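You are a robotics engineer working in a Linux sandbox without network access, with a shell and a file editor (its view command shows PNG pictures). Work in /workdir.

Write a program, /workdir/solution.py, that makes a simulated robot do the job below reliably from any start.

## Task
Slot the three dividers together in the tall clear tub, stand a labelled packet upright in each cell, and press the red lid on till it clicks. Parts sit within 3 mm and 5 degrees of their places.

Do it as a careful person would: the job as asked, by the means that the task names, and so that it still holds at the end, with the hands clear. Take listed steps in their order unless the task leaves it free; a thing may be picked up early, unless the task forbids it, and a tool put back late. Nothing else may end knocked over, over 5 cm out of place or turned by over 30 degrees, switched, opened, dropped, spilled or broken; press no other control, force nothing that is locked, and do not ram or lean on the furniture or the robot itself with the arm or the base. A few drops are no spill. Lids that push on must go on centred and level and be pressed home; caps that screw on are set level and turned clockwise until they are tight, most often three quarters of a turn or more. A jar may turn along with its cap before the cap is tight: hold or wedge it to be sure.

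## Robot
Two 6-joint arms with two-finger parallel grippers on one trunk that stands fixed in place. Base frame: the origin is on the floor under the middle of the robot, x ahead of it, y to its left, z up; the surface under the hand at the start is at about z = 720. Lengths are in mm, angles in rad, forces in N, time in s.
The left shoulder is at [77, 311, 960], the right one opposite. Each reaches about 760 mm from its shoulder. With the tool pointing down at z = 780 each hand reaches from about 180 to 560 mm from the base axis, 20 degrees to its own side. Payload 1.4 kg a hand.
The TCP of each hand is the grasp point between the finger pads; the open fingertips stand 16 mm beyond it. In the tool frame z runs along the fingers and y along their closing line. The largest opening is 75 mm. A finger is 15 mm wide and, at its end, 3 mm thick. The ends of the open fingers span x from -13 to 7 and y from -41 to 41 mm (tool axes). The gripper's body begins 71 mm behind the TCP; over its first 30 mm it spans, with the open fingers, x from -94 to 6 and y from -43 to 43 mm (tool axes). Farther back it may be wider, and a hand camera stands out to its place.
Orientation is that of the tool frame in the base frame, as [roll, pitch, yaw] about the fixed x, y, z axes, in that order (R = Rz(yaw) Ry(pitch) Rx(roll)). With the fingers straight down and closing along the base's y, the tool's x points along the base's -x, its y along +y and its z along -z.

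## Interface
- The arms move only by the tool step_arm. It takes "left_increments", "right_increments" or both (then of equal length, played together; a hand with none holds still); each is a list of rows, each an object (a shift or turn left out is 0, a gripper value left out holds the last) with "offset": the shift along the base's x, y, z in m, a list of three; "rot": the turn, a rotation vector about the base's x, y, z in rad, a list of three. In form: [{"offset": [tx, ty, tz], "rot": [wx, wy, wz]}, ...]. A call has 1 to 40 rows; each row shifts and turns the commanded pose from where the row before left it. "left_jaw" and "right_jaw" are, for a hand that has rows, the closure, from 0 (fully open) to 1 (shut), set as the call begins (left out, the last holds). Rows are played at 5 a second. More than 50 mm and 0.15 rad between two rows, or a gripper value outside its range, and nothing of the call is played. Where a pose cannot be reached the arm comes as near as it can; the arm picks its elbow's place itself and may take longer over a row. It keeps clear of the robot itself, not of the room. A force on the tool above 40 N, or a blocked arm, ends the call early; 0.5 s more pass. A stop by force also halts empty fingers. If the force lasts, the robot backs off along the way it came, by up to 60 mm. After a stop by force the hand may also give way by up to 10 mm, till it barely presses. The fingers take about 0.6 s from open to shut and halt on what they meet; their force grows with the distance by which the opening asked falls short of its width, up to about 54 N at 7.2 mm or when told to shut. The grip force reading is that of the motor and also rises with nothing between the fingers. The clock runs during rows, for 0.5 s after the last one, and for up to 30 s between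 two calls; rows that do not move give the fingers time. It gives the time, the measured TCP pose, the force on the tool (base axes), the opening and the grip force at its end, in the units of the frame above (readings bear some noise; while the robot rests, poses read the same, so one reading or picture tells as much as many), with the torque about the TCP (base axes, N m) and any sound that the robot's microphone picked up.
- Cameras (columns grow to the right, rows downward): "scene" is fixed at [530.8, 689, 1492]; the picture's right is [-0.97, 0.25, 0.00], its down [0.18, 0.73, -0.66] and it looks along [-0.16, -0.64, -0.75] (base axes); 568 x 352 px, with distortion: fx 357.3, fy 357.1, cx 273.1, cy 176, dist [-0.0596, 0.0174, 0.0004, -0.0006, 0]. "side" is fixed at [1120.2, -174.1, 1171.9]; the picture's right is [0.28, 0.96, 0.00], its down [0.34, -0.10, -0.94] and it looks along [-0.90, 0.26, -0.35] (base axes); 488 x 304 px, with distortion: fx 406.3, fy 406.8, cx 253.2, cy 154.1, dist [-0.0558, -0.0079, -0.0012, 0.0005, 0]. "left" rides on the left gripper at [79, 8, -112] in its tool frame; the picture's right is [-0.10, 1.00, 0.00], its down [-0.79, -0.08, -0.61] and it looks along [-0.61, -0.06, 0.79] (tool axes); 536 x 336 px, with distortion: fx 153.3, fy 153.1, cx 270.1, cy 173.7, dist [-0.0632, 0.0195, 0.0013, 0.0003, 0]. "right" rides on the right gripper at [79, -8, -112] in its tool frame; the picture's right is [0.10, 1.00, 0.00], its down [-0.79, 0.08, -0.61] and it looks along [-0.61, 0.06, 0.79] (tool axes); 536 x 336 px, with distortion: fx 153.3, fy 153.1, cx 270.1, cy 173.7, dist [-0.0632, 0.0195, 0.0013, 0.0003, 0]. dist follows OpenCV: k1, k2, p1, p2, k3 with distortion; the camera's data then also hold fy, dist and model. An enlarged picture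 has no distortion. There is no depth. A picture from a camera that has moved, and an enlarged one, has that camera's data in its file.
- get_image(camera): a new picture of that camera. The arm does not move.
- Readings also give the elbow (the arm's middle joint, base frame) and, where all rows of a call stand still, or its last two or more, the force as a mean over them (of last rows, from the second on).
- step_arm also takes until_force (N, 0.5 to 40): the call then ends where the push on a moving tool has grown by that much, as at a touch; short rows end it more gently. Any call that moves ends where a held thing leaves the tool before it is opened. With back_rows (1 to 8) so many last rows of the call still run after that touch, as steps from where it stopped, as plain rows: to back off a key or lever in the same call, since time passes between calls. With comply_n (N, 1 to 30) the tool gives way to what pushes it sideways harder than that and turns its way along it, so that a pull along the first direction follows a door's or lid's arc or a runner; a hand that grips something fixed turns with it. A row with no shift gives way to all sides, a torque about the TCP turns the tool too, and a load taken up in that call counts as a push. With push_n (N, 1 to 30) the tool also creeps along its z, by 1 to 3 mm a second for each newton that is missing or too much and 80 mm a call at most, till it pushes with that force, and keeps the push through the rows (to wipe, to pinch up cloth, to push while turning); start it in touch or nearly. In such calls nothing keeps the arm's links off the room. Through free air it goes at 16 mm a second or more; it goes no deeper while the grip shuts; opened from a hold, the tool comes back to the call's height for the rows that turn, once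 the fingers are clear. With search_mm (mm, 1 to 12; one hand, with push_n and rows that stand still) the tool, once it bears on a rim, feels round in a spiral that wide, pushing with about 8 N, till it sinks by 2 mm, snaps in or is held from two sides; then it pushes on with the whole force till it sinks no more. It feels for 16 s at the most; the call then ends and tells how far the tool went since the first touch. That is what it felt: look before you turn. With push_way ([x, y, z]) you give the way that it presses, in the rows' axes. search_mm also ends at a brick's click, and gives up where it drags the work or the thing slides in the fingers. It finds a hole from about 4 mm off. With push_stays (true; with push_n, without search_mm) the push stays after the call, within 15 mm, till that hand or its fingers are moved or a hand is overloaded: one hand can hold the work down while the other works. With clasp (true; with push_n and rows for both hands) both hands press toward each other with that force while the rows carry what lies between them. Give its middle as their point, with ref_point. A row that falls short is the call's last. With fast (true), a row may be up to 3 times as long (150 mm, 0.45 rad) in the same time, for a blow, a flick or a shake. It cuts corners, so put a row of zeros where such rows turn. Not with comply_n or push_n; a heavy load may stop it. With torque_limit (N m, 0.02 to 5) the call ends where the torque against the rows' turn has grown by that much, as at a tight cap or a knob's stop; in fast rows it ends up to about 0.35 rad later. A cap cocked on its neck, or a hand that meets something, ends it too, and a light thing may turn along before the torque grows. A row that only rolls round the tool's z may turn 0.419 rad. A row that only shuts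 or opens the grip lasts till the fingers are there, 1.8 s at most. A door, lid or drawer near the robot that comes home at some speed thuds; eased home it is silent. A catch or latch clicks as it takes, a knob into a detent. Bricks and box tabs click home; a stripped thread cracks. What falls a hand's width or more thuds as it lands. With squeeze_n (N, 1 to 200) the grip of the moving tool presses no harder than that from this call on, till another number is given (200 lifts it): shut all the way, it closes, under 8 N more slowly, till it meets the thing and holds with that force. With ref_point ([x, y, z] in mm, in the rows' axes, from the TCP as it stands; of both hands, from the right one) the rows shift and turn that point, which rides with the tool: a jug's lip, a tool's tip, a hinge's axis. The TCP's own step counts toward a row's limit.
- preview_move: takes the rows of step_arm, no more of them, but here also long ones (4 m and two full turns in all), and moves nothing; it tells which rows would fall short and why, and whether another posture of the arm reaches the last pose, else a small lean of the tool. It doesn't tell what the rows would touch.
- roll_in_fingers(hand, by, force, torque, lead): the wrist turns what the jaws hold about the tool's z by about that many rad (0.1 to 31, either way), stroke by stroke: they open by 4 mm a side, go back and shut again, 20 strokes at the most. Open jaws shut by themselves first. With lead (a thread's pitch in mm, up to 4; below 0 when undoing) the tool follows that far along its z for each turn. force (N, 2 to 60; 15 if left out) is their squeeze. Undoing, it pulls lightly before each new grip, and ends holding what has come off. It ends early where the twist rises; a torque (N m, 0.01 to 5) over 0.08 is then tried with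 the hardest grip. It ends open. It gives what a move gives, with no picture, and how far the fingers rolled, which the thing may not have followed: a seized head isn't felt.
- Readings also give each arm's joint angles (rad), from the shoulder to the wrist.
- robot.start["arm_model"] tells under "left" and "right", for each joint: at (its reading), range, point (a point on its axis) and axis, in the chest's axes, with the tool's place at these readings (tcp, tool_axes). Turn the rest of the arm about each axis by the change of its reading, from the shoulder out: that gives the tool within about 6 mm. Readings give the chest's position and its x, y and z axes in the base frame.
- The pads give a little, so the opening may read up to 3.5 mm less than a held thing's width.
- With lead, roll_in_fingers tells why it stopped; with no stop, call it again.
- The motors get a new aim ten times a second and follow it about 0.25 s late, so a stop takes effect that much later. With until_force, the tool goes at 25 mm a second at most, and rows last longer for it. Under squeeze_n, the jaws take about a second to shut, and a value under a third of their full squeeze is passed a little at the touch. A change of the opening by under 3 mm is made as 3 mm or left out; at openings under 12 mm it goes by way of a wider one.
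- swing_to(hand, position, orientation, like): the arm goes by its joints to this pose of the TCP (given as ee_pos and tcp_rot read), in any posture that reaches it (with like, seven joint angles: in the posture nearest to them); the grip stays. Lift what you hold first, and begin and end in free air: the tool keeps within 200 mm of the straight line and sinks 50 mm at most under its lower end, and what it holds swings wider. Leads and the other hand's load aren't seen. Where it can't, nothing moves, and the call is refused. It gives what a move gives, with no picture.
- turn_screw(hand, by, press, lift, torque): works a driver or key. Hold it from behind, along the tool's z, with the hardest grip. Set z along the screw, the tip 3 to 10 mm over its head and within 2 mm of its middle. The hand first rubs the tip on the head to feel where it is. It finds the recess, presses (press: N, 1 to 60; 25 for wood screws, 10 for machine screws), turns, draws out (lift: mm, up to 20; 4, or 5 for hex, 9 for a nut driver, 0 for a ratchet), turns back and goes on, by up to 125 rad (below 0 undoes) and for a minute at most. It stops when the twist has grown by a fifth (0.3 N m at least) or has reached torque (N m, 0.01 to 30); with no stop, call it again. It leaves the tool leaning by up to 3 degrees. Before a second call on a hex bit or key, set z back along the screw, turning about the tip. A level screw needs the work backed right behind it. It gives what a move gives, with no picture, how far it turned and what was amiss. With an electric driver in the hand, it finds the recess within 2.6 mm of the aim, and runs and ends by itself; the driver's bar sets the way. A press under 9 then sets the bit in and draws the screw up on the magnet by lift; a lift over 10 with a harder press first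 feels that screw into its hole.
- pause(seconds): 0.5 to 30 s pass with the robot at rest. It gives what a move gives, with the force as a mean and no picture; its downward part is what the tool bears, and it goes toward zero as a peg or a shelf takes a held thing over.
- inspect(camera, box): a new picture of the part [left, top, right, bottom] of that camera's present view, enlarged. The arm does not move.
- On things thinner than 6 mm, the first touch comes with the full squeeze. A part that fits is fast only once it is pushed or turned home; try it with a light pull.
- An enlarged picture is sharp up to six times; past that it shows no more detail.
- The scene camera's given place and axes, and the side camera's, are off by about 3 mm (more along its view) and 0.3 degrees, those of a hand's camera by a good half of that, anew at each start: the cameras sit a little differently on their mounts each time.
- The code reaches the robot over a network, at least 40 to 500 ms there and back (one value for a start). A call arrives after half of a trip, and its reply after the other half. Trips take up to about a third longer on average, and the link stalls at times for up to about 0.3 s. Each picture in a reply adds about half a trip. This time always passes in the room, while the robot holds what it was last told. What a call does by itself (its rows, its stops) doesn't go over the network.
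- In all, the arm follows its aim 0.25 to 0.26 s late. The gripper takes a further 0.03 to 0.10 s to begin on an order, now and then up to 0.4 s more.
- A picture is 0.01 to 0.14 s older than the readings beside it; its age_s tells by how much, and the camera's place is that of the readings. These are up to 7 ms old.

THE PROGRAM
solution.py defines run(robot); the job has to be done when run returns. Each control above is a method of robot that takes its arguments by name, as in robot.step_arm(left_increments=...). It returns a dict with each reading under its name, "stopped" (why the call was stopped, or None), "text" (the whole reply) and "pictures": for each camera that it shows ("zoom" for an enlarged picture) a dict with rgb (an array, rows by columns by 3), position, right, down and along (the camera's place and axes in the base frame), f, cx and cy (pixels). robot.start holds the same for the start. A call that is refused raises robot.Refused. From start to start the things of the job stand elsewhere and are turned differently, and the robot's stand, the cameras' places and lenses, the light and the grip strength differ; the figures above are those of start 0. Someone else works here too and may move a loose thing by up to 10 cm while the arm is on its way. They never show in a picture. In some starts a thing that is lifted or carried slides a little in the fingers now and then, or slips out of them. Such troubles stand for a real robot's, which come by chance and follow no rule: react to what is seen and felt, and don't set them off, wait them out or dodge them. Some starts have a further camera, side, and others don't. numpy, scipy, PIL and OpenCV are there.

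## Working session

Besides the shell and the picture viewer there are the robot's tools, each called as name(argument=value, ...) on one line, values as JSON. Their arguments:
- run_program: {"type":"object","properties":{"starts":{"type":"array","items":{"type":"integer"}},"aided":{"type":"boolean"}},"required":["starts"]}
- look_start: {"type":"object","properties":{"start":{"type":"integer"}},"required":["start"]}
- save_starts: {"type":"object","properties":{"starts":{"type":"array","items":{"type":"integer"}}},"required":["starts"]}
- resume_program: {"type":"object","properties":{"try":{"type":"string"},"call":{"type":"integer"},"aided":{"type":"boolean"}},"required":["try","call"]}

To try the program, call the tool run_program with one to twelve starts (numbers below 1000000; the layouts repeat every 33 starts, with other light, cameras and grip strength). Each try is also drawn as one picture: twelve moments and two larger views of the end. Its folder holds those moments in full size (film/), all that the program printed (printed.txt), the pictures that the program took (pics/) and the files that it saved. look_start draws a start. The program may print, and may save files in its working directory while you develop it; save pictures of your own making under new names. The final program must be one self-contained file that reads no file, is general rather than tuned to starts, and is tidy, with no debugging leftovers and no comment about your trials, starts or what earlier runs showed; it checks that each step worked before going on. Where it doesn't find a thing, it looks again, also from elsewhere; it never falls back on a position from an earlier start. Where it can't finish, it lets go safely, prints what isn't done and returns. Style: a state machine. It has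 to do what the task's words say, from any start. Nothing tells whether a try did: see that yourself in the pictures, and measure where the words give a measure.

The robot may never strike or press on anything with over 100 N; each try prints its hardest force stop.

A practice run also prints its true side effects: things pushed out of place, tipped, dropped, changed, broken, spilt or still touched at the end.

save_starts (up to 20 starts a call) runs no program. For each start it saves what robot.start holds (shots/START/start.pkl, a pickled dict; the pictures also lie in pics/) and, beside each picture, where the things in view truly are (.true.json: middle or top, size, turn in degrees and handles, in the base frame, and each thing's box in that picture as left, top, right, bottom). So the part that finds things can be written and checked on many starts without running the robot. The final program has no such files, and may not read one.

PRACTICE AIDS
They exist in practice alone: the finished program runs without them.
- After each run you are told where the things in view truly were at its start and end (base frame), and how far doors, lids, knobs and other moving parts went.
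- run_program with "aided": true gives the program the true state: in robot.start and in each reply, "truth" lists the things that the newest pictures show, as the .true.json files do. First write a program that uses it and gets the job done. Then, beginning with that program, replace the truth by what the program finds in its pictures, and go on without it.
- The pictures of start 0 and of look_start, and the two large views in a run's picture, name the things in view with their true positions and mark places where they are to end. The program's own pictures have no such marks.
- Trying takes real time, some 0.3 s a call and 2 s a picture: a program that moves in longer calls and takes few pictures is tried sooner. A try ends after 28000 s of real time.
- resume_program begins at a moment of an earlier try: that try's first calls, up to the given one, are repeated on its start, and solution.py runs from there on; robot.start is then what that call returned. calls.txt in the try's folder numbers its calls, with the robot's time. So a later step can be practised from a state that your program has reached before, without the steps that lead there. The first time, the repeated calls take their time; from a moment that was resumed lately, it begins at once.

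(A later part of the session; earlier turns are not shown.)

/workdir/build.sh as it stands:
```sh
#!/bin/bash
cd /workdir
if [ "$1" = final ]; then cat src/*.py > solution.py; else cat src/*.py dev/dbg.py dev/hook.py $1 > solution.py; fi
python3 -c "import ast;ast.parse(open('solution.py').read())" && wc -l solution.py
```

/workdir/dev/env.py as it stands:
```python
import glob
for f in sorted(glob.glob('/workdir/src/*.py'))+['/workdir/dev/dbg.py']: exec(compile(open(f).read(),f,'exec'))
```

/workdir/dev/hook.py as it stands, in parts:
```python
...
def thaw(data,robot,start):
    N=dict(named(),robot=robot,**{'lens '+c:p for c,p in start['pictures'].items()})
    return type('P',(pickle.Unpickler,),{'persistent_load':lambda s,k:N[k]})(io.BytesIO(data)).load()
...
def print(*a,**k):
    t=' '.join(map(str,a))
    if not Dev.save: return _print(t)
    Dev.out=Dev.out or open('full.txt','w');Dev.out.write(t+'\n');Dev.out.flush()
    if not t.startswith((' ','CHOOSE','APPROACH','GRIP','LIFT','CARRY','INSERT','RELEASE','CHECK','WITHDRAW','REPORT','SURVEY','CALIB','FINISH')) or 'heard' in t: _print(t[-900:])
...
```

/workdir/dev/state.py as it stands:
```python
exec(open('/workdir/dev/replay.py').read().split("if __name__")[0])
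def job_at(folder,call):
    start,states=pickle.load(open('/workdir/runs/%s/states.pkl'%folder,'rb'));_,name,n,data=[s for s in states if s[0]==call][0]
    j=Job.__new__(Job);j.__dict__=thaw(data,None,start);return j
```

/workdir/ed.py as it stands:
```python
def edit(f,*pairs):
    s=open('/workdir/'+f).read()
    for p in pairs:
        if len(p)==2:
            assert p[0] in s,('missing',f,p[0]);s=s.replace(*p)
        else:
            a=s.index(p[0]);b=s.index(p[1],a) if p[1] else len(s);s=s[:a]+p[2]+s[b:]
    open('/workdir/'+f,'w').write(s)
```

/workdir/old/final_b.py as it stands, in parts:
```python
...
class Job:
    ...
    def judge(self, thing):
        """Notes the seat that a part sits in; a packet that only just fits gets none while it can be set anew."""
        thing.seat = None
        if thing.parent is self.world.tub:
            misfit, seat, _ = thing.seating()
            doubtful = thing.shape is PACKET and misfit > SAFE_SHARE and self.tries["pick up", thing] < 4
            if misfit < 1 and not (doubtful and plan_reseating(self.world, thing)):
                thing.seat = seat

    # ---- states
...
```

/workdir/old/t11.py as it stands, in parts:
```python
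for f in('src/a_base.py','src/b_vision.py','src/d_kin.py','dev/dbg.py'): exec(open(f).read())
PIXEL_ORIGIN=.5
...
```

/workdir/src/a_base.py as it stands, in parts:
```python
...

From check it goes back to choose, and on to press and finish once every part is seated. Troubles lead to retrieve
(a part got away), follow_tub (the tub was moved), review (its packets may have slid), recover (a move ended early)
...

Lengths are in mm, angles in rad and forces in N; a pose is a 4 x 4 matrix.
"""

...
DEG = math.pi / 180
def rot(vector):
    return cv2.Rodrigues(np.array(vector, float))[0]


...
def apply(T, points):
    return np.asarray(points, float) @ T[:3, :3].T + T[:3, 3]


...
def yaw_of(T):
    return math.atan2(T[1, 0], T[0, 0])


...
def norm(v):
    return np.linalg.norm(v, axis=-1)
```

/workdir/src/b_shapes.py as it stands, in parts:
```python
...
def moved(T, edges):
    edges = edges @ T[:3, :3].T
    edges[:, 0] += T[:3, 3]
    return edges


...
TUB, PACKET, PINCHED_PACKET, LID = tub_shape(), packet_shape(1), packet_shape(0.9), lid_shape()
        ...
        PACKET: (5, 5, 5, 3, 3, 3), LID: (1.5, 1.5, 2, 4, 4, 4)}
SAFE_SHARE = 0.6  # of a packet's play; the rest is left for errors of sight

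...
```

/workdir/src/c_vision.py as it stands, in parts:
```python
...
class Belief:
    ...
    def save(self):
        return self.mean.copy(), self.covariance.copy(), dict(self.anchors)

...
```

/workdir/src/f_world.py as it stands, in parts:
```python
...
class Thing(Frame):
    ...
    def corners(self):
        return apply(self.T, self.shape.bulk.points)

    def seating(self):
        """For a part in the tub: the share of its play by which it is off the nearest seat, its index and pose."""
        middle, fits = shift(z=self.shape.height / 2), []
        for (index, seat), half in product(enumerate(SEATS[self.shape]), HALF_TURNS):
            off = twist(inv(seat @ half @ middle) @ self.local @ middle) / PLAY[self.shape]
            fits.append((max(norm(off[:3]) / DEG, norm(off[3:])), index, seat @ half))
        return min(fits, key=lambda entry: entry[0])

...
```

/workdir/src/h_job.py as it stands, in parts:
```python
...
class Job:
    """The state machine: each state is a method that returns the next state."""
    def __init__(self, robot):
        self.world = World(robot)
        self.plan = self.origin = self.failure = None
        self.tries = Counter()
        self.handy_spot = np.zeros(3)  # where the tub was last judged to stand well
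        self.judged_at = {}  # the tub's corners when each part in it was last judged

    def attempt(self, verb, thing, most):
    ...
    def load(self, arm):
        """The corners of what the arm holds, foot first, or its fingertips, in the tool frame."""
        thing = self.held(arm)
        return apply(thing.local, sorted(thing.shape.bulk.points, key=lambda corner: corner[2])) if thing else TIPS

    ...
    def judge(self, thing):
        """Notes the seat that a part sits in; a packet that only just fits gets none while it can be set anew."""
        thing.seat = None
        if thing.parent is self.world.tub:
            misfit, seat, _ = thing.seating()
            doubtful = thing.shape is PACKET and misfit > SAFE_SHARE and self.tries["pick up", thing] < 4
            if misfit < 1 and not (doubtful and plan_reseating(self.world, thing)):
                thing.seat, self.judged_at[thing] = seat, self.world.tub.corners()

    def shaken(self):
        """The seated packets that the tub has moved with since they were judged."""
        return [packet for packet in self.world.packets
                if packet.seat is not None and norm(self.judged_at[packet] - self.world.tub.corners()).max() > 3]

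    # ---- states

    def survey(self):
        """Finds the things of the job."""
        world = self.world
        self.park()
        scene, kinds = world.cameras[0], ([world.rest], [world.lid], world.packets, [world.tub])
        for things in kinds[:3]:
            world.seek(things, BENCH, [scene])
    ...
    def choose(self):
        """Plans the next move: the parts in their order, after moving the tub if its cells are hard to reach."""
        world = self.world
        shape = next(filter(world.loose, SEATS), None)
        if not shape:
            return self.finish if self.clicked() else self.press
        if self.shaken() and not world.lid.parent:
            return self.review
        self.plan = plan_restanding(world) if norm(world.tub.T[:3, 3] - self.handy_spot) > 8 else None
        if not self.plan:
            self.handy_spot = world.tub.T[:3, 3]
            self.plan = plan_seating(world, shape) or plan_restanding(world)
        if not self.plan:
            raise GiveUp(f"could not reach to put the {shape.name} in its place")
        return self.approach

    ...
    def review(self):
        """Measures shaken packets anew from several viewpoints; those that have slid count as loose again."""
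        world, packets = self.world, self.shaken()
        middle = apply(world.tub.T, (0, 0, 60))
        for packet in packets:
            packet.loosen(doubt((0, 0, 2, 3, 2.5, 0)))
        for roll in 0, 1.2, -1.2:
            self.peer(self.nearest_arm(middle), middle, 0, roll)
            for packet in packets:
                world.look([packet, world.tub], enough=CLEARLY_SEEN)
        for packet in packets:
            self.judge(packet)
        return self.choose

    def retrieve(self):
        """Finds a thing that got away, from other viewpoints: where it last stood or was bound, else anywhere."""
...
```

View /workdir/runs/042_start257/film.png

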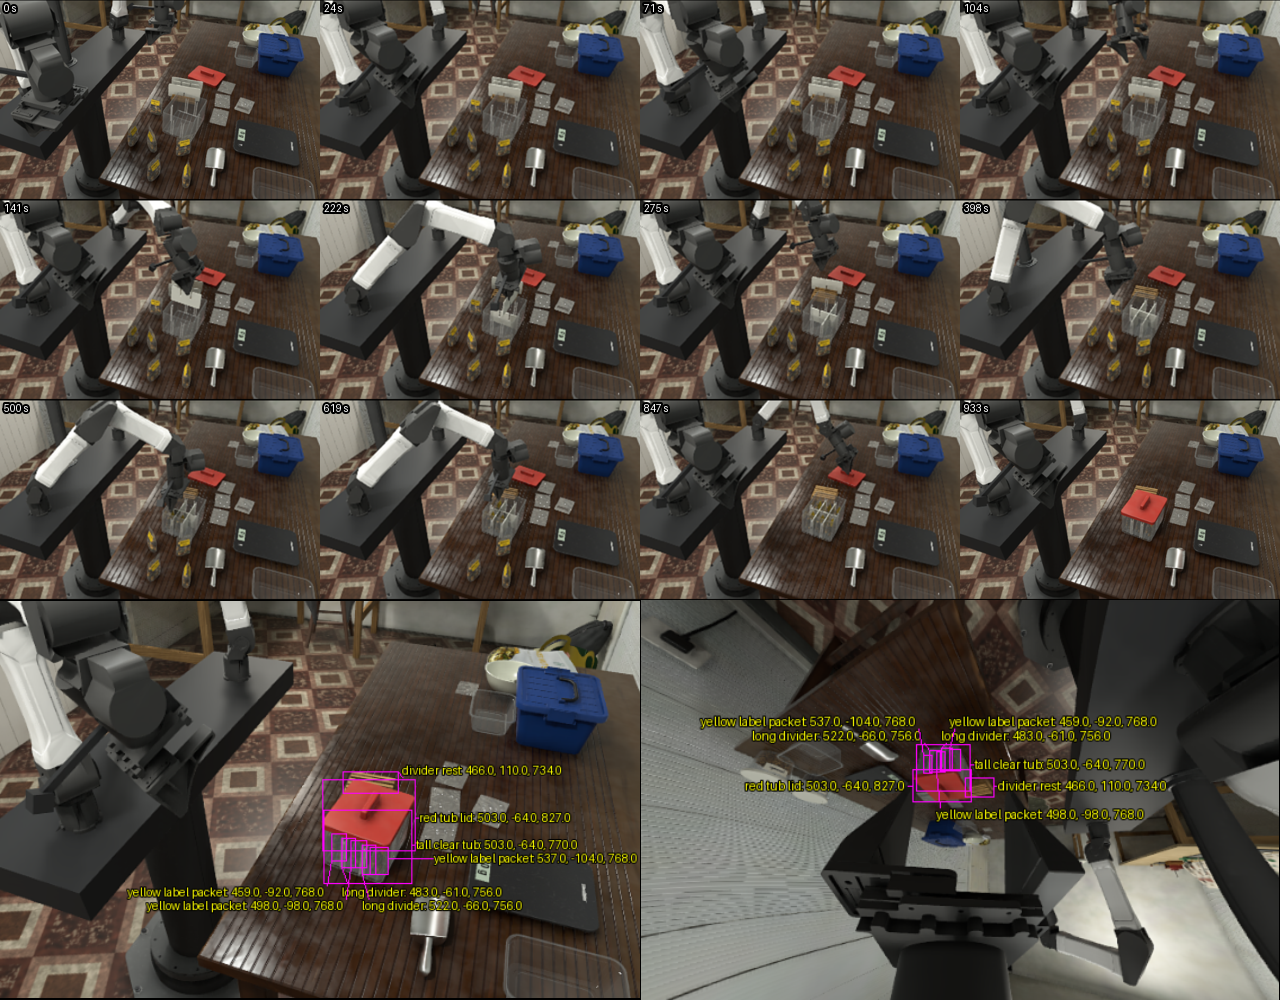

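```bash
cd /workdir; cat t16.py; sed -n '1,30p' t3.py | cut -c1-200; ls runs/*/log.pkl | sed 's/runs\///; s/_start.*//' | uniq -c | tr '\n' ';'; df -h . | tail -1; ls runs/042_start250/pics | wc -l; ls runs/042_start250/pics | tail -5
```

```text
"""believed vs true packet offsets in the tub frame"""
import os;os.environ['OMP_NUM_THREADS']=os.environ['OPENBLAS_NUM_THREADS']='1'
exec(open('dev/state.py').read())
A=[]
FIX=('tall clear tub','short divider','long divider')
for d in sorted(sum([glob.glob('runs/%s*'%a) for a in sys.argv[1:]],[])):
    if not os.path.exists(d+'/states.pkl'): continue
    start,S=pickle.load(open(d+'/states.pkl','rb'))
    if not start.get('truth'): continue
    log=pickle.load(open(d+'/log.pkl','rb'))
    for a,s in zip(S,S[1:]):
        if (a[1],s[1])!=('check','choose'): continue
        try: j=Job.__new__(Job);j.__dict__=thaw(s[3],None,start)
        except Exception as e: break
        w=j.world;t=j.plan.thing
        if t.parent is not w.tub or t.shape is not PACKET: continue
        T={(u['name'],tuple(u['centre'])):u for e in log[a[0]+1:s[0]+1] if e for u in e[2].get('truth') or []}.values()
        F=[u for u in T if u['name'] in FIX]
        if len(F)<2: continue
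        c=np.mean([u['centre'][:2] for u in F if u['name']!='long divider' or sum(v['name']=='long divider' for v in F)==2],0);y0=yaw_of(w.tub.T)/DEG
        y=(y0+np.mean([(u['yaw']-y0+45)%90-45 for u in F]))*DEG;R=rot((0,0,-y))[:2,:2]
        b=apply(t.local,(0,0,44))[:2];seat=t.seating()[2][:2,3]
        p=min((R@(np.array(u['centre'][:2])-c) for u in T if 'packet' in u['name']),key=lambda p:norm(p-b))
        sg=np.where(seat<0,-1,1);A.append((*((b-seat)*sg),*((p-seat)*sg),t.seating()[0],abs(seat[1])>1))
        if norm(p-b)>1.3: _print(d[5:],s[0],seat,'believed',b-seat,'true',p-seat)
A=np.array(A);E=A[:,2:4]-A[:,:2];_print(len(A),'true-believed mean',E.mean(0),'std',E.std(0),'outer',E[A[:,5]>0].mean(0),E[A[:,5]>0].std(0));np.save('pk2.npy',A)
import os;os.environ['OMP_NUM_THREADS']=os.environ['OPENBLAS_NUM_THREADS']='1'
exec(open('dev/env.py').read())
from lay import things
def world_at(st,seed=None):
    class R: start=pickle.load(open('shots/%d/start.pkl'%st,'rb'))
    j=Job(R);w=j.world;k=0
    for t in things(st):
        T=upright(*t['centre'][:2],t['foot_top_z'][0],t.get('yaw',0)*DEG) if 'foot_top_z' in t else None
        if t['name']=='tall clear tub': w.tub.stand(T)
        if t['name']=='red tub lid': w.lid.stand(T)
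        if t['name']=='short divider': w.rest.stand(T@shift(z=-14))
        if t['name']=='yellow label packet': w.packets[k].stand(T);k+=1
    for t in (w.tub,w.rest,*w.parts): t.found=True
    if seed is not None:
        n=w.arms[1].span.stop;w.belief.mean[:n]+=np.random.default_rng(seed*100+st).multivariate_normal(np.zeros(n),w.belief.covariance[:n,:n])
    w.mark_area();j.shaken=lambda:[];return j
if __name__=='__main__':
  for st in range(33):
    j=world_at(st,int(sys.argv[1]));w=j.world;o='%2d'%st;t0=time.time()
    try:
        for n in range(20):
            if j.choose()!=j.approach: break
            p=j.plan;o+=' %s%s%s%.0f'%('' if p.parent else '*',p.thing.shape.name[:2].title(),p.arm.side[0],p.cost)
            p.thing.put(p.target,doubt((0,0)),p.parent)
            if p.parent: p.thing.seat=int(np.argmin([norm((s-p.target)[:3,3]) for s in SEATS[p.thing.shape]]))
    except GiveUp as e: o+=' FAIL '+str(e)
    print(o,'%.1fs'%(time.time()-t0),flush=True)
      1 004;      3 005;      1 006;      1 007;      2 009;      1 010;      1 011;      3 012;      1 013;      1 014;      1 015;      8 016;     12 017;      1 018;      1 019;      1 020;     10 021;     12 023;     10 024;      3 025;     12 026;      8 027;      1 028;      1 031;      6 032;      6 033;      4 036;      4 037;      1 038;      6 039;      1 040;      1 041;/dev/vda        252G   32G   51G  39% /
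784
656_zoom.png
657_zoom.json
657_zoom.png
658_zoom.json
658_zoom.png
```

```bash
cd /workdir; ./build.sh
```

```text
1803 solution.py
```

```bash
cd /workdir; cat > t21.py <<'EOF'
"""true packet offsets in the tub frame: at their check, before the lid, after the lid's release, at the end"""
import os;os.environ['OMP_NUM_THREADS']=os.environ['OPENBLAS_NUM_THREADS']='1'
exec(open('dev/state.py').read())
FIX=('tall clear tub','short divider','long divider')
C=np.array([(x,y) for x in(-35.75,35.75) for y in(-39,0,39)])
def true_at(log,c,y0):
    T={}
    for e in log[:c+1][::-1]:
        if e and e[0]=='inspect':
            for u in e[2].get('truth') or []: T[u['name'],tuple(u['centre'])]=u
        elif T: break
    T=list(T.values());F=[u for u in T if u['name'] in FIX]
    if len(F)<4: return np.full((6,2),np.nan),np.full(3,np.nan)
    c=np.mean([u['centre'][:2] for u in F],0);y=y0+np.mean([(u['yaw']-y0+45)%90-45 for u in F]);R=rot((0,0,-y*DEG))[:2,:2]
    P=np.array([R@(np.array(u['centre'][:2])-c) for u in T if 'packet' in u['name']]);D=P[None]-C[:,None];k=norm(D).argmin(1);D=D[np.arange(6),k];D[norm(D)>12]=np.nan
    return D,np.r_[c,y]
A=[]
for d in sorted(sum([glob.glob('runs/%s*'%a) for a in sys.argv[1:]],[])):
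    if not os.path.exists(d+'/states.pkl'): continue
    start,S=pickle.load(open(d+'/states.pkl','rb'))
    if not start.get('truth'): continue
    log=pickle.load(open(d+'/log.pkl','rb'));R=np.full((6,5,2),np.nan);tubs=np.full((3,3),np.nan);n=0
    for a,s in zip(S,S[1:]):
        if (a[1],s[1])!=('check','choose'): continue
        try: j=Job.__new__(Job);j.__dict__=thaw(s[3],None,start)
        except Exception as e: break
        w=j.world;t=j.plan.thing
        if t.parent is not w.tub or t.shape not in (PACKET,LID): continue
        D,tub=true_at(log,s[0],yaw_of(w.tub.T)/DEG)
        if t.shape is PACKET: k=t.seating()[1];R[k,0]=apply(t.local,(0,0,44))[:2]-C[k];R[k,1]=D[k];R[:,2]=D;tubs[0]=tub;n+=1
        elif np.isnan(tubs[1,0]): R[:,3]=R[:,4]=D;tubs[1]=tubs[2]=tub
        else: R[:,4]=D;tubs[2]=tub
    if np.isnan(R).any(): continue
    A.append(R);_print(d[5:],n,'tub lid',(tubs[1]-tubs[0]).round(1),'press',(tubs[2]-tubs[1]).round(1),'common slide: later',(R[:,2]-R[:,1]).mean(0).round(1),'lid',(R[:,3]-R[:,2]).mean(0).round(1),'press',(R[:,4]-R[:,3]).mean(0).round(1))
    for k in range(6):
        if norm(R[k,4])>2.2: _print('      ',k,' '.join('(%.1f,%.1f)'%tuple(r) for r in R[k]))
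A=np.concatenate(A);np.save('pk3.npy',A)
_print(len(A),'rms believed/check/prelid/lid/end',np.sqrt((A**2).mean(0)).round(2).tolist());_print('rms steps',np.sqrt((np.diff(A,axis=1)**2).mean(0)).round(2).tolist())
EOF
python3 t21.py 024 026 027 036 037 039 2>&1 | tail -60
```

```text
       2 (1.7,0.2) (2.1,-0.1) (2.1,-0.1) (2.6,-0.1) (2.6,-0.1)
       5 (1.6,-0.5) (2.6,-0.6) (2.6,-0.6) (3.1,-0.6) (3.1,-0.6)
024_start36 6 tub lid [0. 0. 0.] press [0.2 0.  0. ] common slide: later [0. 0.] lid [-0.  -0.2] press [-0.1 -0.2]
024_start40 6 tub lid [0. 0. 0.] press [0.5 0.  0. ] common slide: later [0. 0.] lid [-0.2  0.3] press [-0.3 -0.1]
       2 (1.9,0.7) (1.8,1.0) (1.8,1.0) (1.8,1.0) (1.7,1.5)
       5 (-2.5,0.4) (-2.7,1.2) (-2.7,1.2) (-2.7,1.2) (-3.6,0.5)
024_start43 6 tub lid [-0.2  0.   0. ] press [ 0.2  0.  -0. ] common slide: later [0. 0.] lid [ 0.2 -0.1] press [0.  0.1]
024_start44 6 tub lid [ 0.  -0.5  0. ] press [0. 0. 0.] common slide: later [0. 0.] lid [ 0.4 -0.2] press [0. 0.]
       0 (-1.5,-0.2) (-3.1,0.4) (-3.1,0.4) (-2.3,-0.4) (-2.3,-0.4)
       2 (-1.7,0.2) (-2.7,0.2) (-2.7,0.2) (-2.3,0.4) (-2.3,0.4)
       5 (-1.5,0.0) (-1.8,-0.0) (-1.8,-0.0) (-2.2,-0.2) (-2.2,-0.2)
024_start47 6 tub lid [-0.2  0.8  0. ] press [ 0.2 -0.2  0. ] common slide: later [-0.   0.2] lid [-0.5 -0.3] press [0.  0.3]
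       4 (-2.6,0.1) (-2.5,0.3) (-2.6,0.5) (-3.3,0.1) (-3.1,0.4)
       5 (-1.5,-0.7) (-2.1,-1.1) (-2.1,-0.8) (-2.8,-1.2) (-2.6,-0.9)
024_start52 6 tub lid [-0.2  0.2  0. ] press [0.2 0.  0. ] common slide: later [-0.4 -0.2] lid [0.3 0.2] press [-0.  -0.1]
       0 (0.7,-1.5) (0.5,-2.0) (0.3,-1.9) (1.0,-2.3) (1.0,-2.1)
       1 (-0.8,1.7) (-1.0,1.4) (-1.7,0.8) (-1.7,1.6) (-1.7,1.9)
       3 (-2.2,1.3) (-3.5,0.8) (-3.5,0.8) (-2.9,0.4) (-2.8,0.6)
       4 (-1.6,0.3) (-1.7,0.3) (-2.3,-0.3) (-2.4,0.4) (-2.6,-0.3)
024_start80 6 tub lid [-0.5  0.2  0. ] press [ 0.  -0.2  0. ] common slide: later [-0.   0.1] lid [-0.2 -0.5] press [ 0.3 -0.1]
       3 (-2.6,0.6) (-3.1,0.8) (-3.1,0.8) (-3.3,0.3) (-3.0,0.3)
024_start89 6 tub lid [0.2 0.  0. ] press [-0.5  0.   0. ] common slide: later [ 0.2 -0.1] lid [-0.   0.2] press [ 0. -0.]
026_start100 6 tub lid [ 0.  -0.2 -0. ] press [0.  0.2 0. ] common slide: later [ 0. -0.] lid [ 0.1 -0. ] press [-0.3 -0.4]
       0 (-0.7,-1.7) (-1.6,-2.2) (-1.6,-2.2) (-1.3,-2.3) (-1.6,-2.2)
       1 (-0.7,-1.2) (-0.9,-1.3) (-0.9,-1.3) (-0.7,-1.4) (-1.3,-2.2)
       5 (-0.7,0.2) (-1.9,0.4) (-1.9,0.4) (-1.7,0.3) (-2.3,-0.5)
026_start101 6 tub lid [0. 0. 0.] press [0.2 0.  0. ] common slide: later [0. 0.] lid [0. 0.] press [0.  0.1]
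026_start102 6 tub lid [0.2 0.2 0.8] press [ 0.  -0.2  0. ] common slide: later [0. 0.] lid [-0.2  0.1] press [ 0.2 -0.1]
026_start103 6 tub lid [ 1.5 -0.8  0. ] press [ 0.2  0.  -0. ] common slide: later [-0.2  0. ] lid [0.  0.2] press [-0.1 -0.2]
026_start104 6 tub lid [ 0.  0. -0.] press [0.  0.2 0. ] common slide: later [0. 0.] lid [-0.2  0.2] press [-0.  -0.1]
026_start105 6 tub lid [ 0.5 -0.2  0. ] press [0. 0. 0.] common slide: later [0. 0.] lid [-0.5 -0.1] press [0. 0.]
026_start106 6 tub lid [-0.2  0.2 -0.2] press [ 0.2 -0.2  0.2] common slide: later [0. 0.] lid [ 0.1 -0.2] press [-0.1  0.2]
026_start107 6 tub lid [-0.2  0.2 -0.3] press [0.2 0.2 0. ] common slide: later [-0.  0.] lid [-0.2  0.2] press [ 0.2 -0.2]
026_start108 6 tub lid [ 0. -1.  0.] press [0. 0. 0.] common slide: later [-0.  0.] lid [0. 0.] press [ 0.  -0.2]
026_start109 6 tub lid [-3.  -0.2  1. ] press [0.5 0.  0. ] common slide: later [-0.  0.] lid [ 0.1 -1. ] press [0.1 0.5]
       3 (0.4,0.6) (0.9,0.7) (0.9,0.7) (0.2,-2.9) (0.2,-2.4)
026_start110 6 tub lid [0. 0. 0.] press [0.8 0.  0. ] common slide: later [0. 0.] lid [0. 0.] press [-0.1  0.4]
026_start111 7 tub lid [-0.5  0.2 -0. ] press [0.2 0.  0. ] common slide: later [0. 0.] lid [ 0.1 -0.3] press [ 0.1 -0. ]
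027_start104 6 tub lid [-0.5  0.2  0. ] press [0. 0. 0.] common slide: later [ 0. -0.] lid [0.5 0.1] press [0.  0.2]
027_start109 6 tub lid [ 1.   0.5 -0.7] press [0. 0. 0.] common slide: later [0. 0.] lid [-0.3  0.2] press [-0.2 -0.1]
036_start242 6 tub lid [-0.2 -0.2  0. ] press [ 0.2 -0.5  0. ] common slide: later [0. 0.] lid [-0.1  0. ] press [0.4 0.2]
037_start144 8 tub lid [-1.   0.2  0. ] press [0. 0. 0.] common slide: later [ 0. -0.] lid [ 0.3 -0.1] press [-0.1  0.1]
       2 (1.3,0.4) (1.9,0.4) (1.9,0.4) (2.3,1.1) (2.3,1.1)
037_start177 6 tub lid [ 0.   0.2 -0. ] press [0. 0. 0.] common slide: later [0.  0.1] lid [-0.1 -0.2] press [0.2 0.4]
037_start210 6 tub lid [-0.2  0.  -0.8] press [0.2 0.  0. ] common slide: later [-2.6  1.4] lid [ 0.5 -0.3] press [-0.4  0.3]
       1 (1.1,-0.9) (1.8,-0.8) (1.8,-0.8) (1.6,-1.2) (1.8,-1.3)
       2 (0.1,-0.1) (0.7,-0.3) (-4.0,-1.3) (-4.0,-2.9) (-4.5,-1.8)
       3 (0.1,-1.6) (0.3,-2.2) (4.1,-0.8) (5.3,-0.5) (4.6,-0.3)
       4 (0.6,-1.4) (1.2,-2.2) (-5.7,-0.3) (-4.9,-0.1) (-5.7,0.1)
       5 (0.2,-1.5) (1.2,-2.2) (-5.7,1.9) (-5.5,2.2) (-5.3,2.1)
037_start243 6 tub lid [-0.2 -0.2  0. ] press [0. 0. 0.] common slide: later [-0.2 -0.2] lid [ 0.2 -0.1] press [-0.3  0.3]
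       3 (0.2,-1.4) (0.0,-1.9) (0.3,-2.0) (0.0,-2.2) (0.0,-2.2)
039_start210 7 tub lid [ 0.   1.2 -0. ] press [ 0.2  0.2 -0. ] common slide: later [ 0. -0.] lid [ 0.2 -0.6] press [0.  0.3]
039_start228 6 tub lid [ 0.   0.5 -0. ] press [0. 0. 0.] common slide: later [0. 0.] lid [-0.3  0.5] press [0. 0.]
039_start229 6 tub lid [-0.5  0.5  0. ] press [0. 0. 0.] common slide: later [0. 0.] lid [0.5 0.2] press [ 0.  -0.3]
039_start243 6 tub lid [-0.2 -0.5  0. ] press [ 0.2  1.  -0. ] common slide: later [0.  0.1] lid [0.2 0.3] press [-0.2 -0.8]
039_start31 6 tub lid [0. 0. 0.] press [0.5 0.  0. ] common slide: later [ 0. -0.] lid [-0.2 -0. ] press [-0.   0.5]
039_start63 6 tub lid [-0.2  0.5  0. ] press [  0.   0. 360.] common slide: later [-0. -0.] lid [-0.2  0.3] press [0. 0.]
210 rms believed/check/prelid/lid/end [[0.87, 0.74], [1.12, 0.96], [1.31, 0.95], [1.32, 0.98], [1.3, 0.97]]
rms steps [[0.56, 0.41], [0.81, 0.38], [0.44, 0.51], [0.34, 0.44]]
```

```bash
cd /workdir; python3 - <<'EOF'
import numpy as np,re,glob
A=np.load('pk3.npy');b,t=A[:,0],A[:,1]
for i in (0,1): print('axis',i,'slope',(b[:,i]@t[:,i]/(b[:,i]@b[:,i])).round(2))
n=np.hypot(*b.T);print('share over',[(x,(n>x).mean().round(2)) for x in (1.2,1.35,1.5,1.8)])
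for d in ['026_start109','026_start103','041_start103','039_start210','027_start109','037_start144','039_start31']:
    s=open('runs/%s/full.txt'%d).read();s=s[:s.index('\nPRESS')];s=s[s.rindex('\nINSERT'):]
    print('==',d)
    for l in s.split('\n'):
        l=l.strip()
        if l.startswith(('lower','settle')): print('  ',l,end=';')
        if l.startswith('misfit'): print(re.sub(r' +',' ',l.split('gap')[0]))
EOF
```

```text
axis 0 slope 1.13
axis 1 slope 1.19
share over [(1.2, np.float64(0.36)), (1.35, np.float64(0.29)), (1.5, np.float64(0.2)), (1.8, np.float64(0.05))]
== 026_start109
   lower 20: 3.3 -3.5 in 0;   settle 3.3 -3.5 -> 1.2 1.1 in 1;misfit [ 0. -0.3 0.1 0.5 0.4 19.3] 
   lower 13: 1.3 -0.8 in 1;   settle 1.3 -0.8 -> 0.7 0.7 in 1;misfit [-0.1 -0.1 -0.1 0.2 -0.8 13.3] 
   lower -3: 1.0 0.0 in 1;misfit [ 0. -0. -0.1 -0.3 0.3 0.9] 
misfit [-0. 0.1 -0. 0.1 -0.6 1.5] 
== 026_start103
   lower 20: 5.9 -3.8 in 0;   settle 5.9 -3.8 -> 0.5 4.3 in 5;misfit [-0. 0.3 -0.1 -1.1 -0.5 22.9] 
   lower 13: 1.6 -0.2 in 1;   settle 1.6 -0.2 -> 0.9 0.2 in 1;misfit [-0. 0.1 -0.1 -0.6 -0.3 13.6] 
   lower -3: 3.0 1.8 in 1;misfit [ 0.1 0. 0.2 0.3 -0.3 1.2] 
misfit [ 0.2 0.1 0. -0.7 -0.2 1.9] 
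== 041_start103
   lower 20: 5.6 -2.4 in 0;   settle 5.6 -2.4 -> 2.0 1.8 in 3;misfit [-0.5 2.2 -0. -1.8 -1.6 17.9] 
   lower 13: 0.7 -2.7 in 1;   settle 0.7 -2.7 -> 0.6 0.5 in 1;misfit [ 0.2 0.1 0.1 0.4 0.7 13.1] 
   lower -3: 1.2 0.6 in 1;misfit [ 0.1 -0.1 0.1 0.3 0.2 1.3] 
misfit [ 0.1 -0. 0.1 0.1 0.1 1.6] 
== 039_start210
   lower 20: 6.4 -2.3 in 0;   settle 6.4 -2.3 -> 0.7 3.1 in 5;misfit [-0.8 -1.3 0.2 0.6 -1.2 20. ] 
   lower 13: 1.3 0.3 in 1;   settle 1.3 0.3 -> 0.8 -1.0 in 3;misfit [-0.2 -0.4 0. 0.8 -0.3 10.3] 
   lower -3: 0.7 0.2 in 1;misfit [-0.1 -0. 0. -0.4 0.2 1.2] 
misfit [ 0. -0.1 -0.3 -0.2 -0.2 1.7] 
== 027_start109
   lower 20: 1.1 -0.6 in 0;   settle 1.1 -0.6 -> 1.1 -0.6 in 0;misfit [ 0.4 0.3 -0.2 0.7 0.6 18.6] 
   lower 13: 1.0 -0.0 in 1;   settle 1.0 -0.0 -> 0.3 -0.2 in 1;misfit [ 0. 0. -0. -0.1 0.1 12.1] 
   lower -3: 2.0 1.3 in 0;misfit [-0.5 -0.1 -0.1 0.1 0.7 1.4] 
misfit [ 0. 0.1 -0.1 0.2 0.1 1.5] 
== 037_start144
   lower 20: 3.0 -3.1 in 0;   settle 3.0 -3.1 -> 1.0 -3.5 in 2;misfit [ 0.4 0.2 -0.1 0.7 0.7 15.9] 
   lower 13: 1.1 3.7 in 0;   settle 1.1 3.7 -> 0.5 0.5 in 4;misfit [ 0.3 0.2 -0.1 0.4 0.1 10.8] 
   lower -3: 1.7 -0.5 in 1;misfit [ 0.2 0.3 0.1 0.1 -0.3 1.3] 
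misfit [ 0. -0. 0. 0.1 -0.2 1.7] 
== 039_start31
   lower 20: 3.8 -3.3 in 0;   settle 3.8 -3.3 -> 0.7 0.0 in 2;misfit [-0.3 -0.1 0. -0.3 0.1 18.5] 
   lower 13: 0.6 1.8 in 1;   settle 0.6 1.8 -> 0.6 1.8 in 0;misfit [-0.2 -0.1 0.1 0.1 -0. 15.3] 
   lower -3: 0.4 1.0 in 1;misfit [ 0.1 -0.1 0. 0.1 0.2 1.2] 
misfit [-0.1 0. 0.1 0.3 0.2 1.4] 
```

```bash
cd /workdir; cp -r src old/src_042; python3 - <<'EOF'
from ed import edit
edit('src/h_job.py',
("        self.judged_at = {}  # the tub's corners when each part in it was last judged\n",
 "        self.reviewed = {}  # the tub's corners when each packet in it was reviewed\n"),
('''        thing.seat = None
        if thing.parent is self.world.tub:
''','''        thing.seat = None
        self.reviewed.pop(thing, None)
        if thing.parent is self.world.tub:
'''),
("                thing.seat, self.judged_at[thing] = seat, self.world.tub.corners()\n","                thing.seat = seat\n"),
("    def shaken(self):","    # ---- states",'''    def unreviewed(self):
        """The packets that have not been reviewed since they were set down, or since the tub last moved."""
        return [packet for packet in self.world.packets
                if packet not in self.reviewed or norm(self.reviewed[packet] - self.world.tub.corners()).max() > 2]

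'''),
("        if self.shaken() and not world.lid.parent:\n","        if shape is LID and not world.lid.parent and self.unreviewed():\n"),
('''        """Measures shaken packets anew from several viewpoints; those that have slid count as loose again."""
        world, packets = self.world, self.shaken()
''','''        """Measures the packets in the tub anew from several viewpoints; those that sit badly count as loose again."""
        world, packets = self.world, self.unreviewed()
'''),
('''            self.judge(packet)
        return self.choose
''','''            self.judge(packet)
            self.reviewed[packet] = world.tub.corners()
        return self.choose
'''))
edit('src/a_base.py',("From check it goes","\nLengths are",'''From check it goes back to choose. That leads to review before the lid goes on, and to press and finish once every
part is seated. Troubles lead to retrieve (a part got away), follow_tub (the tub was moved), recover (a move ended
early) or abandon (the job can't be done).
'''))
edit('src/b_shapes.py',("SAFE_SHARE = 0.6  # of a packet's play; the rest is left for errors of sight","SAFE_SHARE = 0.55  # of a packet's play; the rest is left for errors of sight and for jolts from the lid"))
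EOF
sed -i 's/j.shaken=/j.unreviewed=/' t3.py t19.py; awk 'length>120{print FILENAME": "FNR}' src/*.py; head -12 src/a_base.py; ./build.sh
```

```text
"""Slots three dividers together in the tub, stands a packet in each cell and presses the lid on till it clicks.

The parts are found and followed by fitting their outlines to enlarged pictures. One belief holds the poses of all
things, cameras and arms, so every look also corrects the arms' readings. The job itself is a state machine (Job):

    survey -> calibrate -> choose -> approach -> grip -> lift -> carry -> insert -> release -> withdraw -> check

From check it goes back to choose. That leads to review before the lid goes on, and to press and finish once every
part is seated. Troubles lead to retrieve (a part got away), follow_tub (the tub was moved), recover (a move ended
early) or abandon (the job can't be done).

Lengths are in mm, angles in rad and forces in N; a pose is a 4 x 4 matrix.
1805 solution.py
```

run_program(starts=[250,251,254,249,252,257], aided=true)

```text
start 250: the program ran to its end; ended at 1192 s after 736 calls; force stops 0; side effects: none; picture: runs/043_start250/film.png
truly, at the start (base frame, mm): tall clear tub middle [516.0, -189.0, 770.0], turned 103.0 degrees; short divider middle [509.0, -38.0, 766.0], turned 3.0 degrees; long divider middle [507.0, -10.0, 766.0], turned 3.0 degrees; long divider middle [510.0, -66.0, 766.0], turned 3.0 degrees; yellow label packet middle [373.0, -293.0, 764.0], turned 5.0 degrees; yellow label packet middle [390.0, -154.0, 764.0], turned -21.0 degrees; yellow label packet middle [433.0, -357.0, 764.0], turned -173.0 degrees; yellow label packet middle [403.0, -431.0, 764.0], turned -65.0 degrees; yellow label packet middle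 [573.0, -359.0, 764.0], turned 94.0 degrees; yellow label packet middle [521.0, -347.0, 764.0], turned -69.0 degrees; red tub lid middle [514.0, 118.0, 737.0], turned -71.0 degrees
truly, at the end (base frame, mm): tall clear tub middle [515.0, -189.0, 770.0], turned 103.0 degrees; short divider middle [516.0, -189.0, 756.0], turned 14.0 degrees; long divider middle [496.0, -193.0, 756.0], turned 104.0 degrees; long divider middle [534.0, -184.0, 756.0], turned -77.0 degrees; yellow label packet middle [562.0, -214.0, 768.0], turned 104.0 degrees; yellow label packet middle [546.0, -146.0, 768.0], turned -76.0 degrees; yellow label packet middle [485.0, -234.0, 768.0], turned 104.0 degrees; yellow label packet middle [469.0, -162.0, 768.0], turned 103.0 degrees; yellow label packet middle [509.0, -154.0, 768.0], turned -76.0 degrees; yellow label packet middle [524.0, -225.0, 768.0], turned -76.0 degrees; red tub lid middle [515.0, -189.0, 827.0], turned -76.0 degrees
truly, parts that move: kitchen scale tare button slides from 0 (shut) to 2 (open) mm: -0 at the start, -0 to -0 on the way, -0 at the end
REVIEW c515 1164s
REVIEW c617 1339s
PRESS c719 1566s
   TEXT 728 heard: snap
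Done: three dividers and six packets are in the tub, and the lid has clicked home.
END c736 1613s

start 251: the program ran to its end; ended at 1105 s after 675 calls; force stops 0; side effects: none; picture: runs/043_start251/film.png
truly, at the start (base frame, mm): tall clear tub middle [450.0, -55.0, 770.0], turned -87.0 degrees; short divider middle [527.0, 119.0, 766.0], turned -34.0 degrees; long divider middle [542.0, 143.0, 766.0], turned -34.0 degrees; long divider middle [511.0, 96.0, 766.0], turned -34.0 degrees; yellow label packet middle [334.0, -194.0, 764.0], turned 84.0 degrees; yellow label packet middle [321.0, -120.0, 764.0], turned 0.0 degrees; yellow label packet middle [413.0, -206.0, 764.0], turned -121.0 degrees; yellow label packet middle [523.0, -201.0, 764.0], turned -72.0 degrees; yellow label packet middle [314.0, 42.0, 764.0], turned 125.0 degrees; yellow label packet middle [467.0, -288.0, 764.0], turned 68.0 degrees; red tub lid middle [422.0, 304.0, 736.0], turned 6.0 degrees; divider rest middle [527.0, 119.0, 734.0], turned -124.0 degrees; flour scoop middle [600.0, -180.0, 736.0], turned -86.0 degrees; small zip bag middle [580.0, 192.0, 722.0]; small zip bag middle [582.0, 82.0, 722.0]; small zip bag middle [585.0, 302.0, 722.0]
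truly, at the end (base frame, mm): tall clear tub middle [447.0, -53.0, 770.0], turned -87.0 degrees; short divider middle [447.0, -53.0, 756.0], turned 3.0 degrees; long divider middle [467.0, -53.0, 756.0], turned -87.0 degrees; long divider middle [428.0, -55.0, 756.0], turned -87.0 degrees; yellow label packet middle [407.0, -21.0, 768.0], turned 93.0 degrees; yellow label packet middle [449.0, -90.0, 768.0], turned 93.0 degrees; yellow label packet middle [445.0, -18.0, 768.0], turned -87.0 degrees; yellow label packet middle [484.0, -16.0, 768.0], turned 93.0 degrees; yellow label packet middle [488.0, -87.0, 768.0], turned 93.0 degrees; yellow label packet middle [410.0, -90.0, 768.0], turned 93.0 degrees; red tub lid middle [447.0, -53.0, 827.0], turned -87.0 degrees; small zip bag middle [585.0, 302.0, 722.0]; divider rest middle [529.0, 119.0, 737.0], turned -124.0 degrees; small zip bag middle [581.0, 192.0, 722.0]
truly, parts that move: kitchen scale tare button slides from 0 (shut) to 2 (open) mm: -0 at the start, -0 to -0 on the way, -0 at the end
REVIEW c489 1135s
REVIEW c593 1314s
PRESS c655 1449s
   TEXT 667 heard: snap
Done: three dividers and six packets are in the tub, and the lid has clicked home.
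END c675 1507s

start 254: the program ran to its end; ended at 1335 s after 819 calls; force stops 0; side effects: none; picture: runs/043_start254/film.png
truly, at the start (base frame, mm): tall clear tub middle [515.0, -189.0, 770.0], turned -99.0 degrees; short divider middle [476.0, -49.0, 766.0], turned -3.0 degrees; long divider middle [478.0, -21.0, 766.0], turned -3.0 degrees; long divider middle [475.0, -77.0, 766.0], turned -3.0 degrees; yellow label packet middle [396.0, -315.0, 764.0], turned -28.0 degrees; yellow label packet middle [414.0, -414.0, 764.0], turned -135.0 degrees; yellow label packet middle [396.0, -150.0, 764.0], turned 159.0 degrees; yellow label packet middle [495.0, -409.0, 764.0], turned 47.0 degrees; yellow label packet middle [606.0, -417.0, 764.0], turned 92.0 degrees; yellow label packet middle [597.0, -333.0, 764.0], turned -8.0 degrees; red tub lid middle [556.0, 140.0, 737.0], turned 144.0 degrees
truly, at the end (base frame, mm): tall clear tub middle [512.0, -190.0, 770.0], turned -98.0 degrees; short divider middle [512.0, -191.0, 756.0], turned -9.0 degrees; long divider middle [531.0, -193.0, 756.0], turned 82.0 degrees; long divider middle [493.0, -188.0, 756.0], turned 81.0 degrees; yellow label packet middle [478.0, -150.0, 768.0], turned 81.0 degrees; yellow label packet middle [469.0, -220.0, 768.0], turned -99.0 degrees; yellow label packet middle [506.0, -226.0, 768.0], turned -99.0 degrees; yellow label packet middle [518.0, -156.0, 768.0], turned 82.0 degrees; yellow label packet middle [545.0, -231.0, 768.0], turned -99.0 degrees; yellow label packet middle [555.0, -162.0, 768.0], turned 82.0 degrees; red tub lid middle [512.0, -190.0, 827.0], turned -98.0 degrees
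truly, parts that move: kitchen scale tare button slides from 0 (shut) to 2 (open) mm: -0 at the start, -0 to -0 on the way, -0 at the end
REVIEW c635 1432s
RECOVER c752 1672s
RETRIEVE c753 1673s
PRESS c802 1766s
   TEXT 811 heard: snap
Done: three dividers and six packets are in the tub, and the lid has clicked home.
END c819 1821s

start 249: the program ran to its end; ended at 808 s after 630 calls; force stops 0; side effects: none; picture: runs/043_start249/film.png
truly, at the start (base frame, mm): tall clear tub middle [467.0, -73.0, 770.0], turned -106.0 degrees; short divider middle [505.0, 97.0, 766.0], turned 36.0 degrees; long divider middle [489.0, 120.0, 766.0], turned 36.0 degrees; long divider middle [521.0, 74.0, 766.0], turned 36.0 degrees; yellow label packet middle [366.0, -225.0, 764.0], turned 50.0 degrees; yellow label packet middle [380.0, -311.0, 764.0], turned -177.0 degrees; yellow label packet middle [454.0, -312.0, 764.0], turned -1.0 degrees; yellow label packet middle [321.0, -18.0, 764.0], turned -156.0 degrees; yellow label packet middle [505.0, -217.0, 764.0], turned 42.0 degrees; yellow label packet middle [324.0, -147.0, 764.0], turned -131.0 degrees; red tub lid middle [414.0, 303.0, 736.0], turned -163.0 degrees; flour scoop middle [600.0, -230.0, 736.0], turned -86.0 degrees; divider rest middle [505.0, 97.0, 734.0], turned -54.0 degrees; small zip bag middle [582.0, 32.0, 722.0]; kitchen scale tare button middle [674.0, -115.0, 739.0], slid to -0.0 (shut 0.0, open 2.0); small zip bag middle [585.0, 252.0, 722.0]
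truly, at the end (base frame, mm): tall clear tub middle [465.0, -71.0, 770.0], turned -106.0 degrees; short divider middle [465.0, -71.0, 756.0], turned -16.0 degrees; long divider middle [446.0, -65.0, 756.0], turned 74.0 degrees; long divider middle [484.0, -76.0, 756.0], turned 75.0 degrees; yellow label packet middle [511.0, -48.0, 768.0], turned 75.0 degrees; yellow label packet middle [455.0, -105.0, 768.0], turned -105.0 degrees; yellow label packet middle [494.0, -115.0, 768.0], turned 76.0 degrees; yellow label packet middle [474.0, -37.0, 768.0], turned -105.0 degrees; yellow label packet middle [418.0, -96.0, 768.0], turned 75.0 degrees; yellow label packet middle [437.0, -26.0, 768.0], turned -106.0 degrees; red tub lid middle [465.0, -71.0, 827.0], turned 74.0 degrees; small zip bag middle [585.0, 252.0, 722.0]; flour scoop middle [600.0, -230.0, 736.0], turned -86.0 degrees; divider rest middle [507.0, 95.0, 736.0], turned -54.0 degrees
truly, parts that move: kitchen scale tare button slides from 0 (shut) to 2 (open) mm: -0 at the start, -0 to -0 on the way, -0 at the end
REVIEW c486 931s
PRESS c611 1108s
   TEXT 622 heard: snap
Done: three dividers and six packets are in the tub, and the lid has clicked home.
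END c630 1156s

start 252: the program ran to its end; ended at 1514 s after 829 calls; force stops 0; side effects: none; picture: runs/043_start252/film.png
truly, at the start (base frame, mm): tall clear tub middle [397.0, -93.0, 770.0], turned -99.0 degrees; short divider middle [456.0, 49.0, 766.0], turned 6.0 degrees; long divider middle [453.0, 77.0, 766.0], turned 6.0 degrees; long divider middle [459.0, 21.0, 766.0], turned 6.0 degrees; yellow label packet middle [442.0, -284.0, 764.0], turned 21.0 degrees; yellow label packet middle [269.0, -193.0, 764.0], turned -117.0 degrees; yellow label packet middle [298.0, -288.0, 764.0], turned -24.0 degrees; yellow label packet middle [485.0, -353.0, 764.0], turned 174.0 degrees; yellow label packet middle [348.0, -209.0, 764.0], turned 1.0 degrees; yellow label packet middle [260.0, -8.0, 764.0], turned -86.0 degrees; red tub lid middle [391.0, 246.0, 736.0], turned 166.0 degrees; flour scoop middle [550.0, -230.0, 736.0], turned -86.0 degrees; small zip bag middle [535.0, 252.0, 722.0]; clear tub middle [601.0, 539.0, 747.0], turned -90.0 degrees; kitchen scale tare button middle [624.0, -115.0, 739.0], slid to -0.0 (shut 0.0, open 2.0)
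truly, at the end (base frame, mm): tall clear tub middle [396.0, -90.0, 770.0], turned -99.0 degrees; short divider middle [396.0, -90.0, 756.0], turned -8.0 degrees; long divider middle [377.0, -88.0, 756.0], turned -99.0 degrees; long divider middle [415.0, -93.0, 756.0], turned 81.0 degrees; yellow label packet middle [439.0, -62.0, 768.0], turned 81.0 degrees; yellow label packet middle [363.0, -49.0, 768.0], turned -99.0 degrees; yellow label packet middle [428.0, -131.0, 768.0], turned 81.0 degrees; yellow label packet middle [351.0, -120.0, 768.0], turned -99.0 degrees; yellow label packet middle [391.0, -126.0, 768.0], turned 81.0 degrees; yellow label packet middle [402.0, -57.0, 768.0], turned -99.0 degrees; red tub lid middle [396.0, -90.0, 827.0], turned 81.0 degrees; small zip bag middle [535.0, 252.0, 722.0]; flour scoop middle [550.0, -230.0, 736.0], turned -86.0 degrees; small zip bag middle [530.0, 142.0, 722.0]
truly, parts that move: kitchen scale tare button slides from 0 (shut) to 2 (open) mm: -0 at the start, -0 to -0 on the way, -0 at the end
REVIEW c479 1194s
REVIEW c624 1485s
REVIEW c688 1628s
REVIEW c750 1766s
PRESS c810 1906s
   TEXT 821 heard: snap
Done: three dividers and six packets are in the tub, and the lid has clicked home.
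END c829 1962s

start 257: the program ran to its end; ended at 1040 s after 761 calls; force stops 0; side effects: none; picture: runs/043_start257/film.png
truly, at the start (base frame, mm): tall clear tub middle [506.0, -65.0, 770.0], turned -99.0 degrees; short divider middle [466.0, 111.0, 766.0], turned 2.0 degrees; long divider middle [465.0, 139.0, 766.0], turned 2.0 degrees; long divider middle [467.0, 83.0, 766.0], turned 2.0 degrees; yellow label packet middle [538.0, -201.0, 764.0], turned -143.0 degrees; yellow label packet middle [354.0, -210.0, 764.0], turned -96.0 degrees; yellow label packet middle [428.0, -214.0, 764.0], turned -49.0 degrees; yellow label packet middle [474.0, -322.0, 764.0], turned 71.0 degrees; yellow label packet middle [378.0, -32.0, 764.0], turned -2.0 degrees; yellow label packet middle [576.0, -308.0, 764.0], turned -80.0 degrees; red tub lid middle [529.0, 309.0, 736.0], turned 164.0 degrees; divider rest middle [466.0, 111.0, 734.0], turned -88.0 degrees; small zip bag middle [630.0, 142.0, 722.0]; small zip bag middle [632.0, 32.0, 722.0]; small zip bag middle [635.0, 252.0, 722.0]
truly, at the end (base frame, mm): tall clear tub middle [498.0, -57.0, 770.0], turned -98.0 degrees; short divider middle [498.0, -57.0, 756.0], turned -8.0 degrees; long divider middle [479.0, -55.0, 756.0], turned -98.0 degrees; long divider middle [518.0, -60.0, 756.0], turned 82.0 degrees; yellow label packet middle [532.0, -97.0, 768.0], turned -98.0 degrees; yellow label packet middle [455.0, -85.0, 768.0], turned -98.0 degrees; yellow label packet middle [503.0, -20.0, 768.0], turned 82.0 degrees; yellow label packet middle [465.0, -14.0, 768.0], turned 82.0 degrees; yellow label packet middle [492.0, -91.0, 768.0], turned 81.0 degrees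; yellow label packet middle [543.0, -26.0, 768.0], turned 82.0 degrees; red tub lid middle [498.0, -57.0, 827.0], turned 82.0 degrees; divider rest middle [466.0, 112.0, 734.0], turned -88.0 degrees
truly, parts that move: kitchen scale tare button slides from 0 (shut) to 2 (open) mm: -0 at the start, -0 to -0 on the way, -0 at the end
REVIEW c580 1150s
REVIEW c683 1298s
PRESS c742 1408s
   TEXT 753 heard: snap
Done: three dividers and six packets are in the tub, and the lid has clicked home.
END c761 1460s
```

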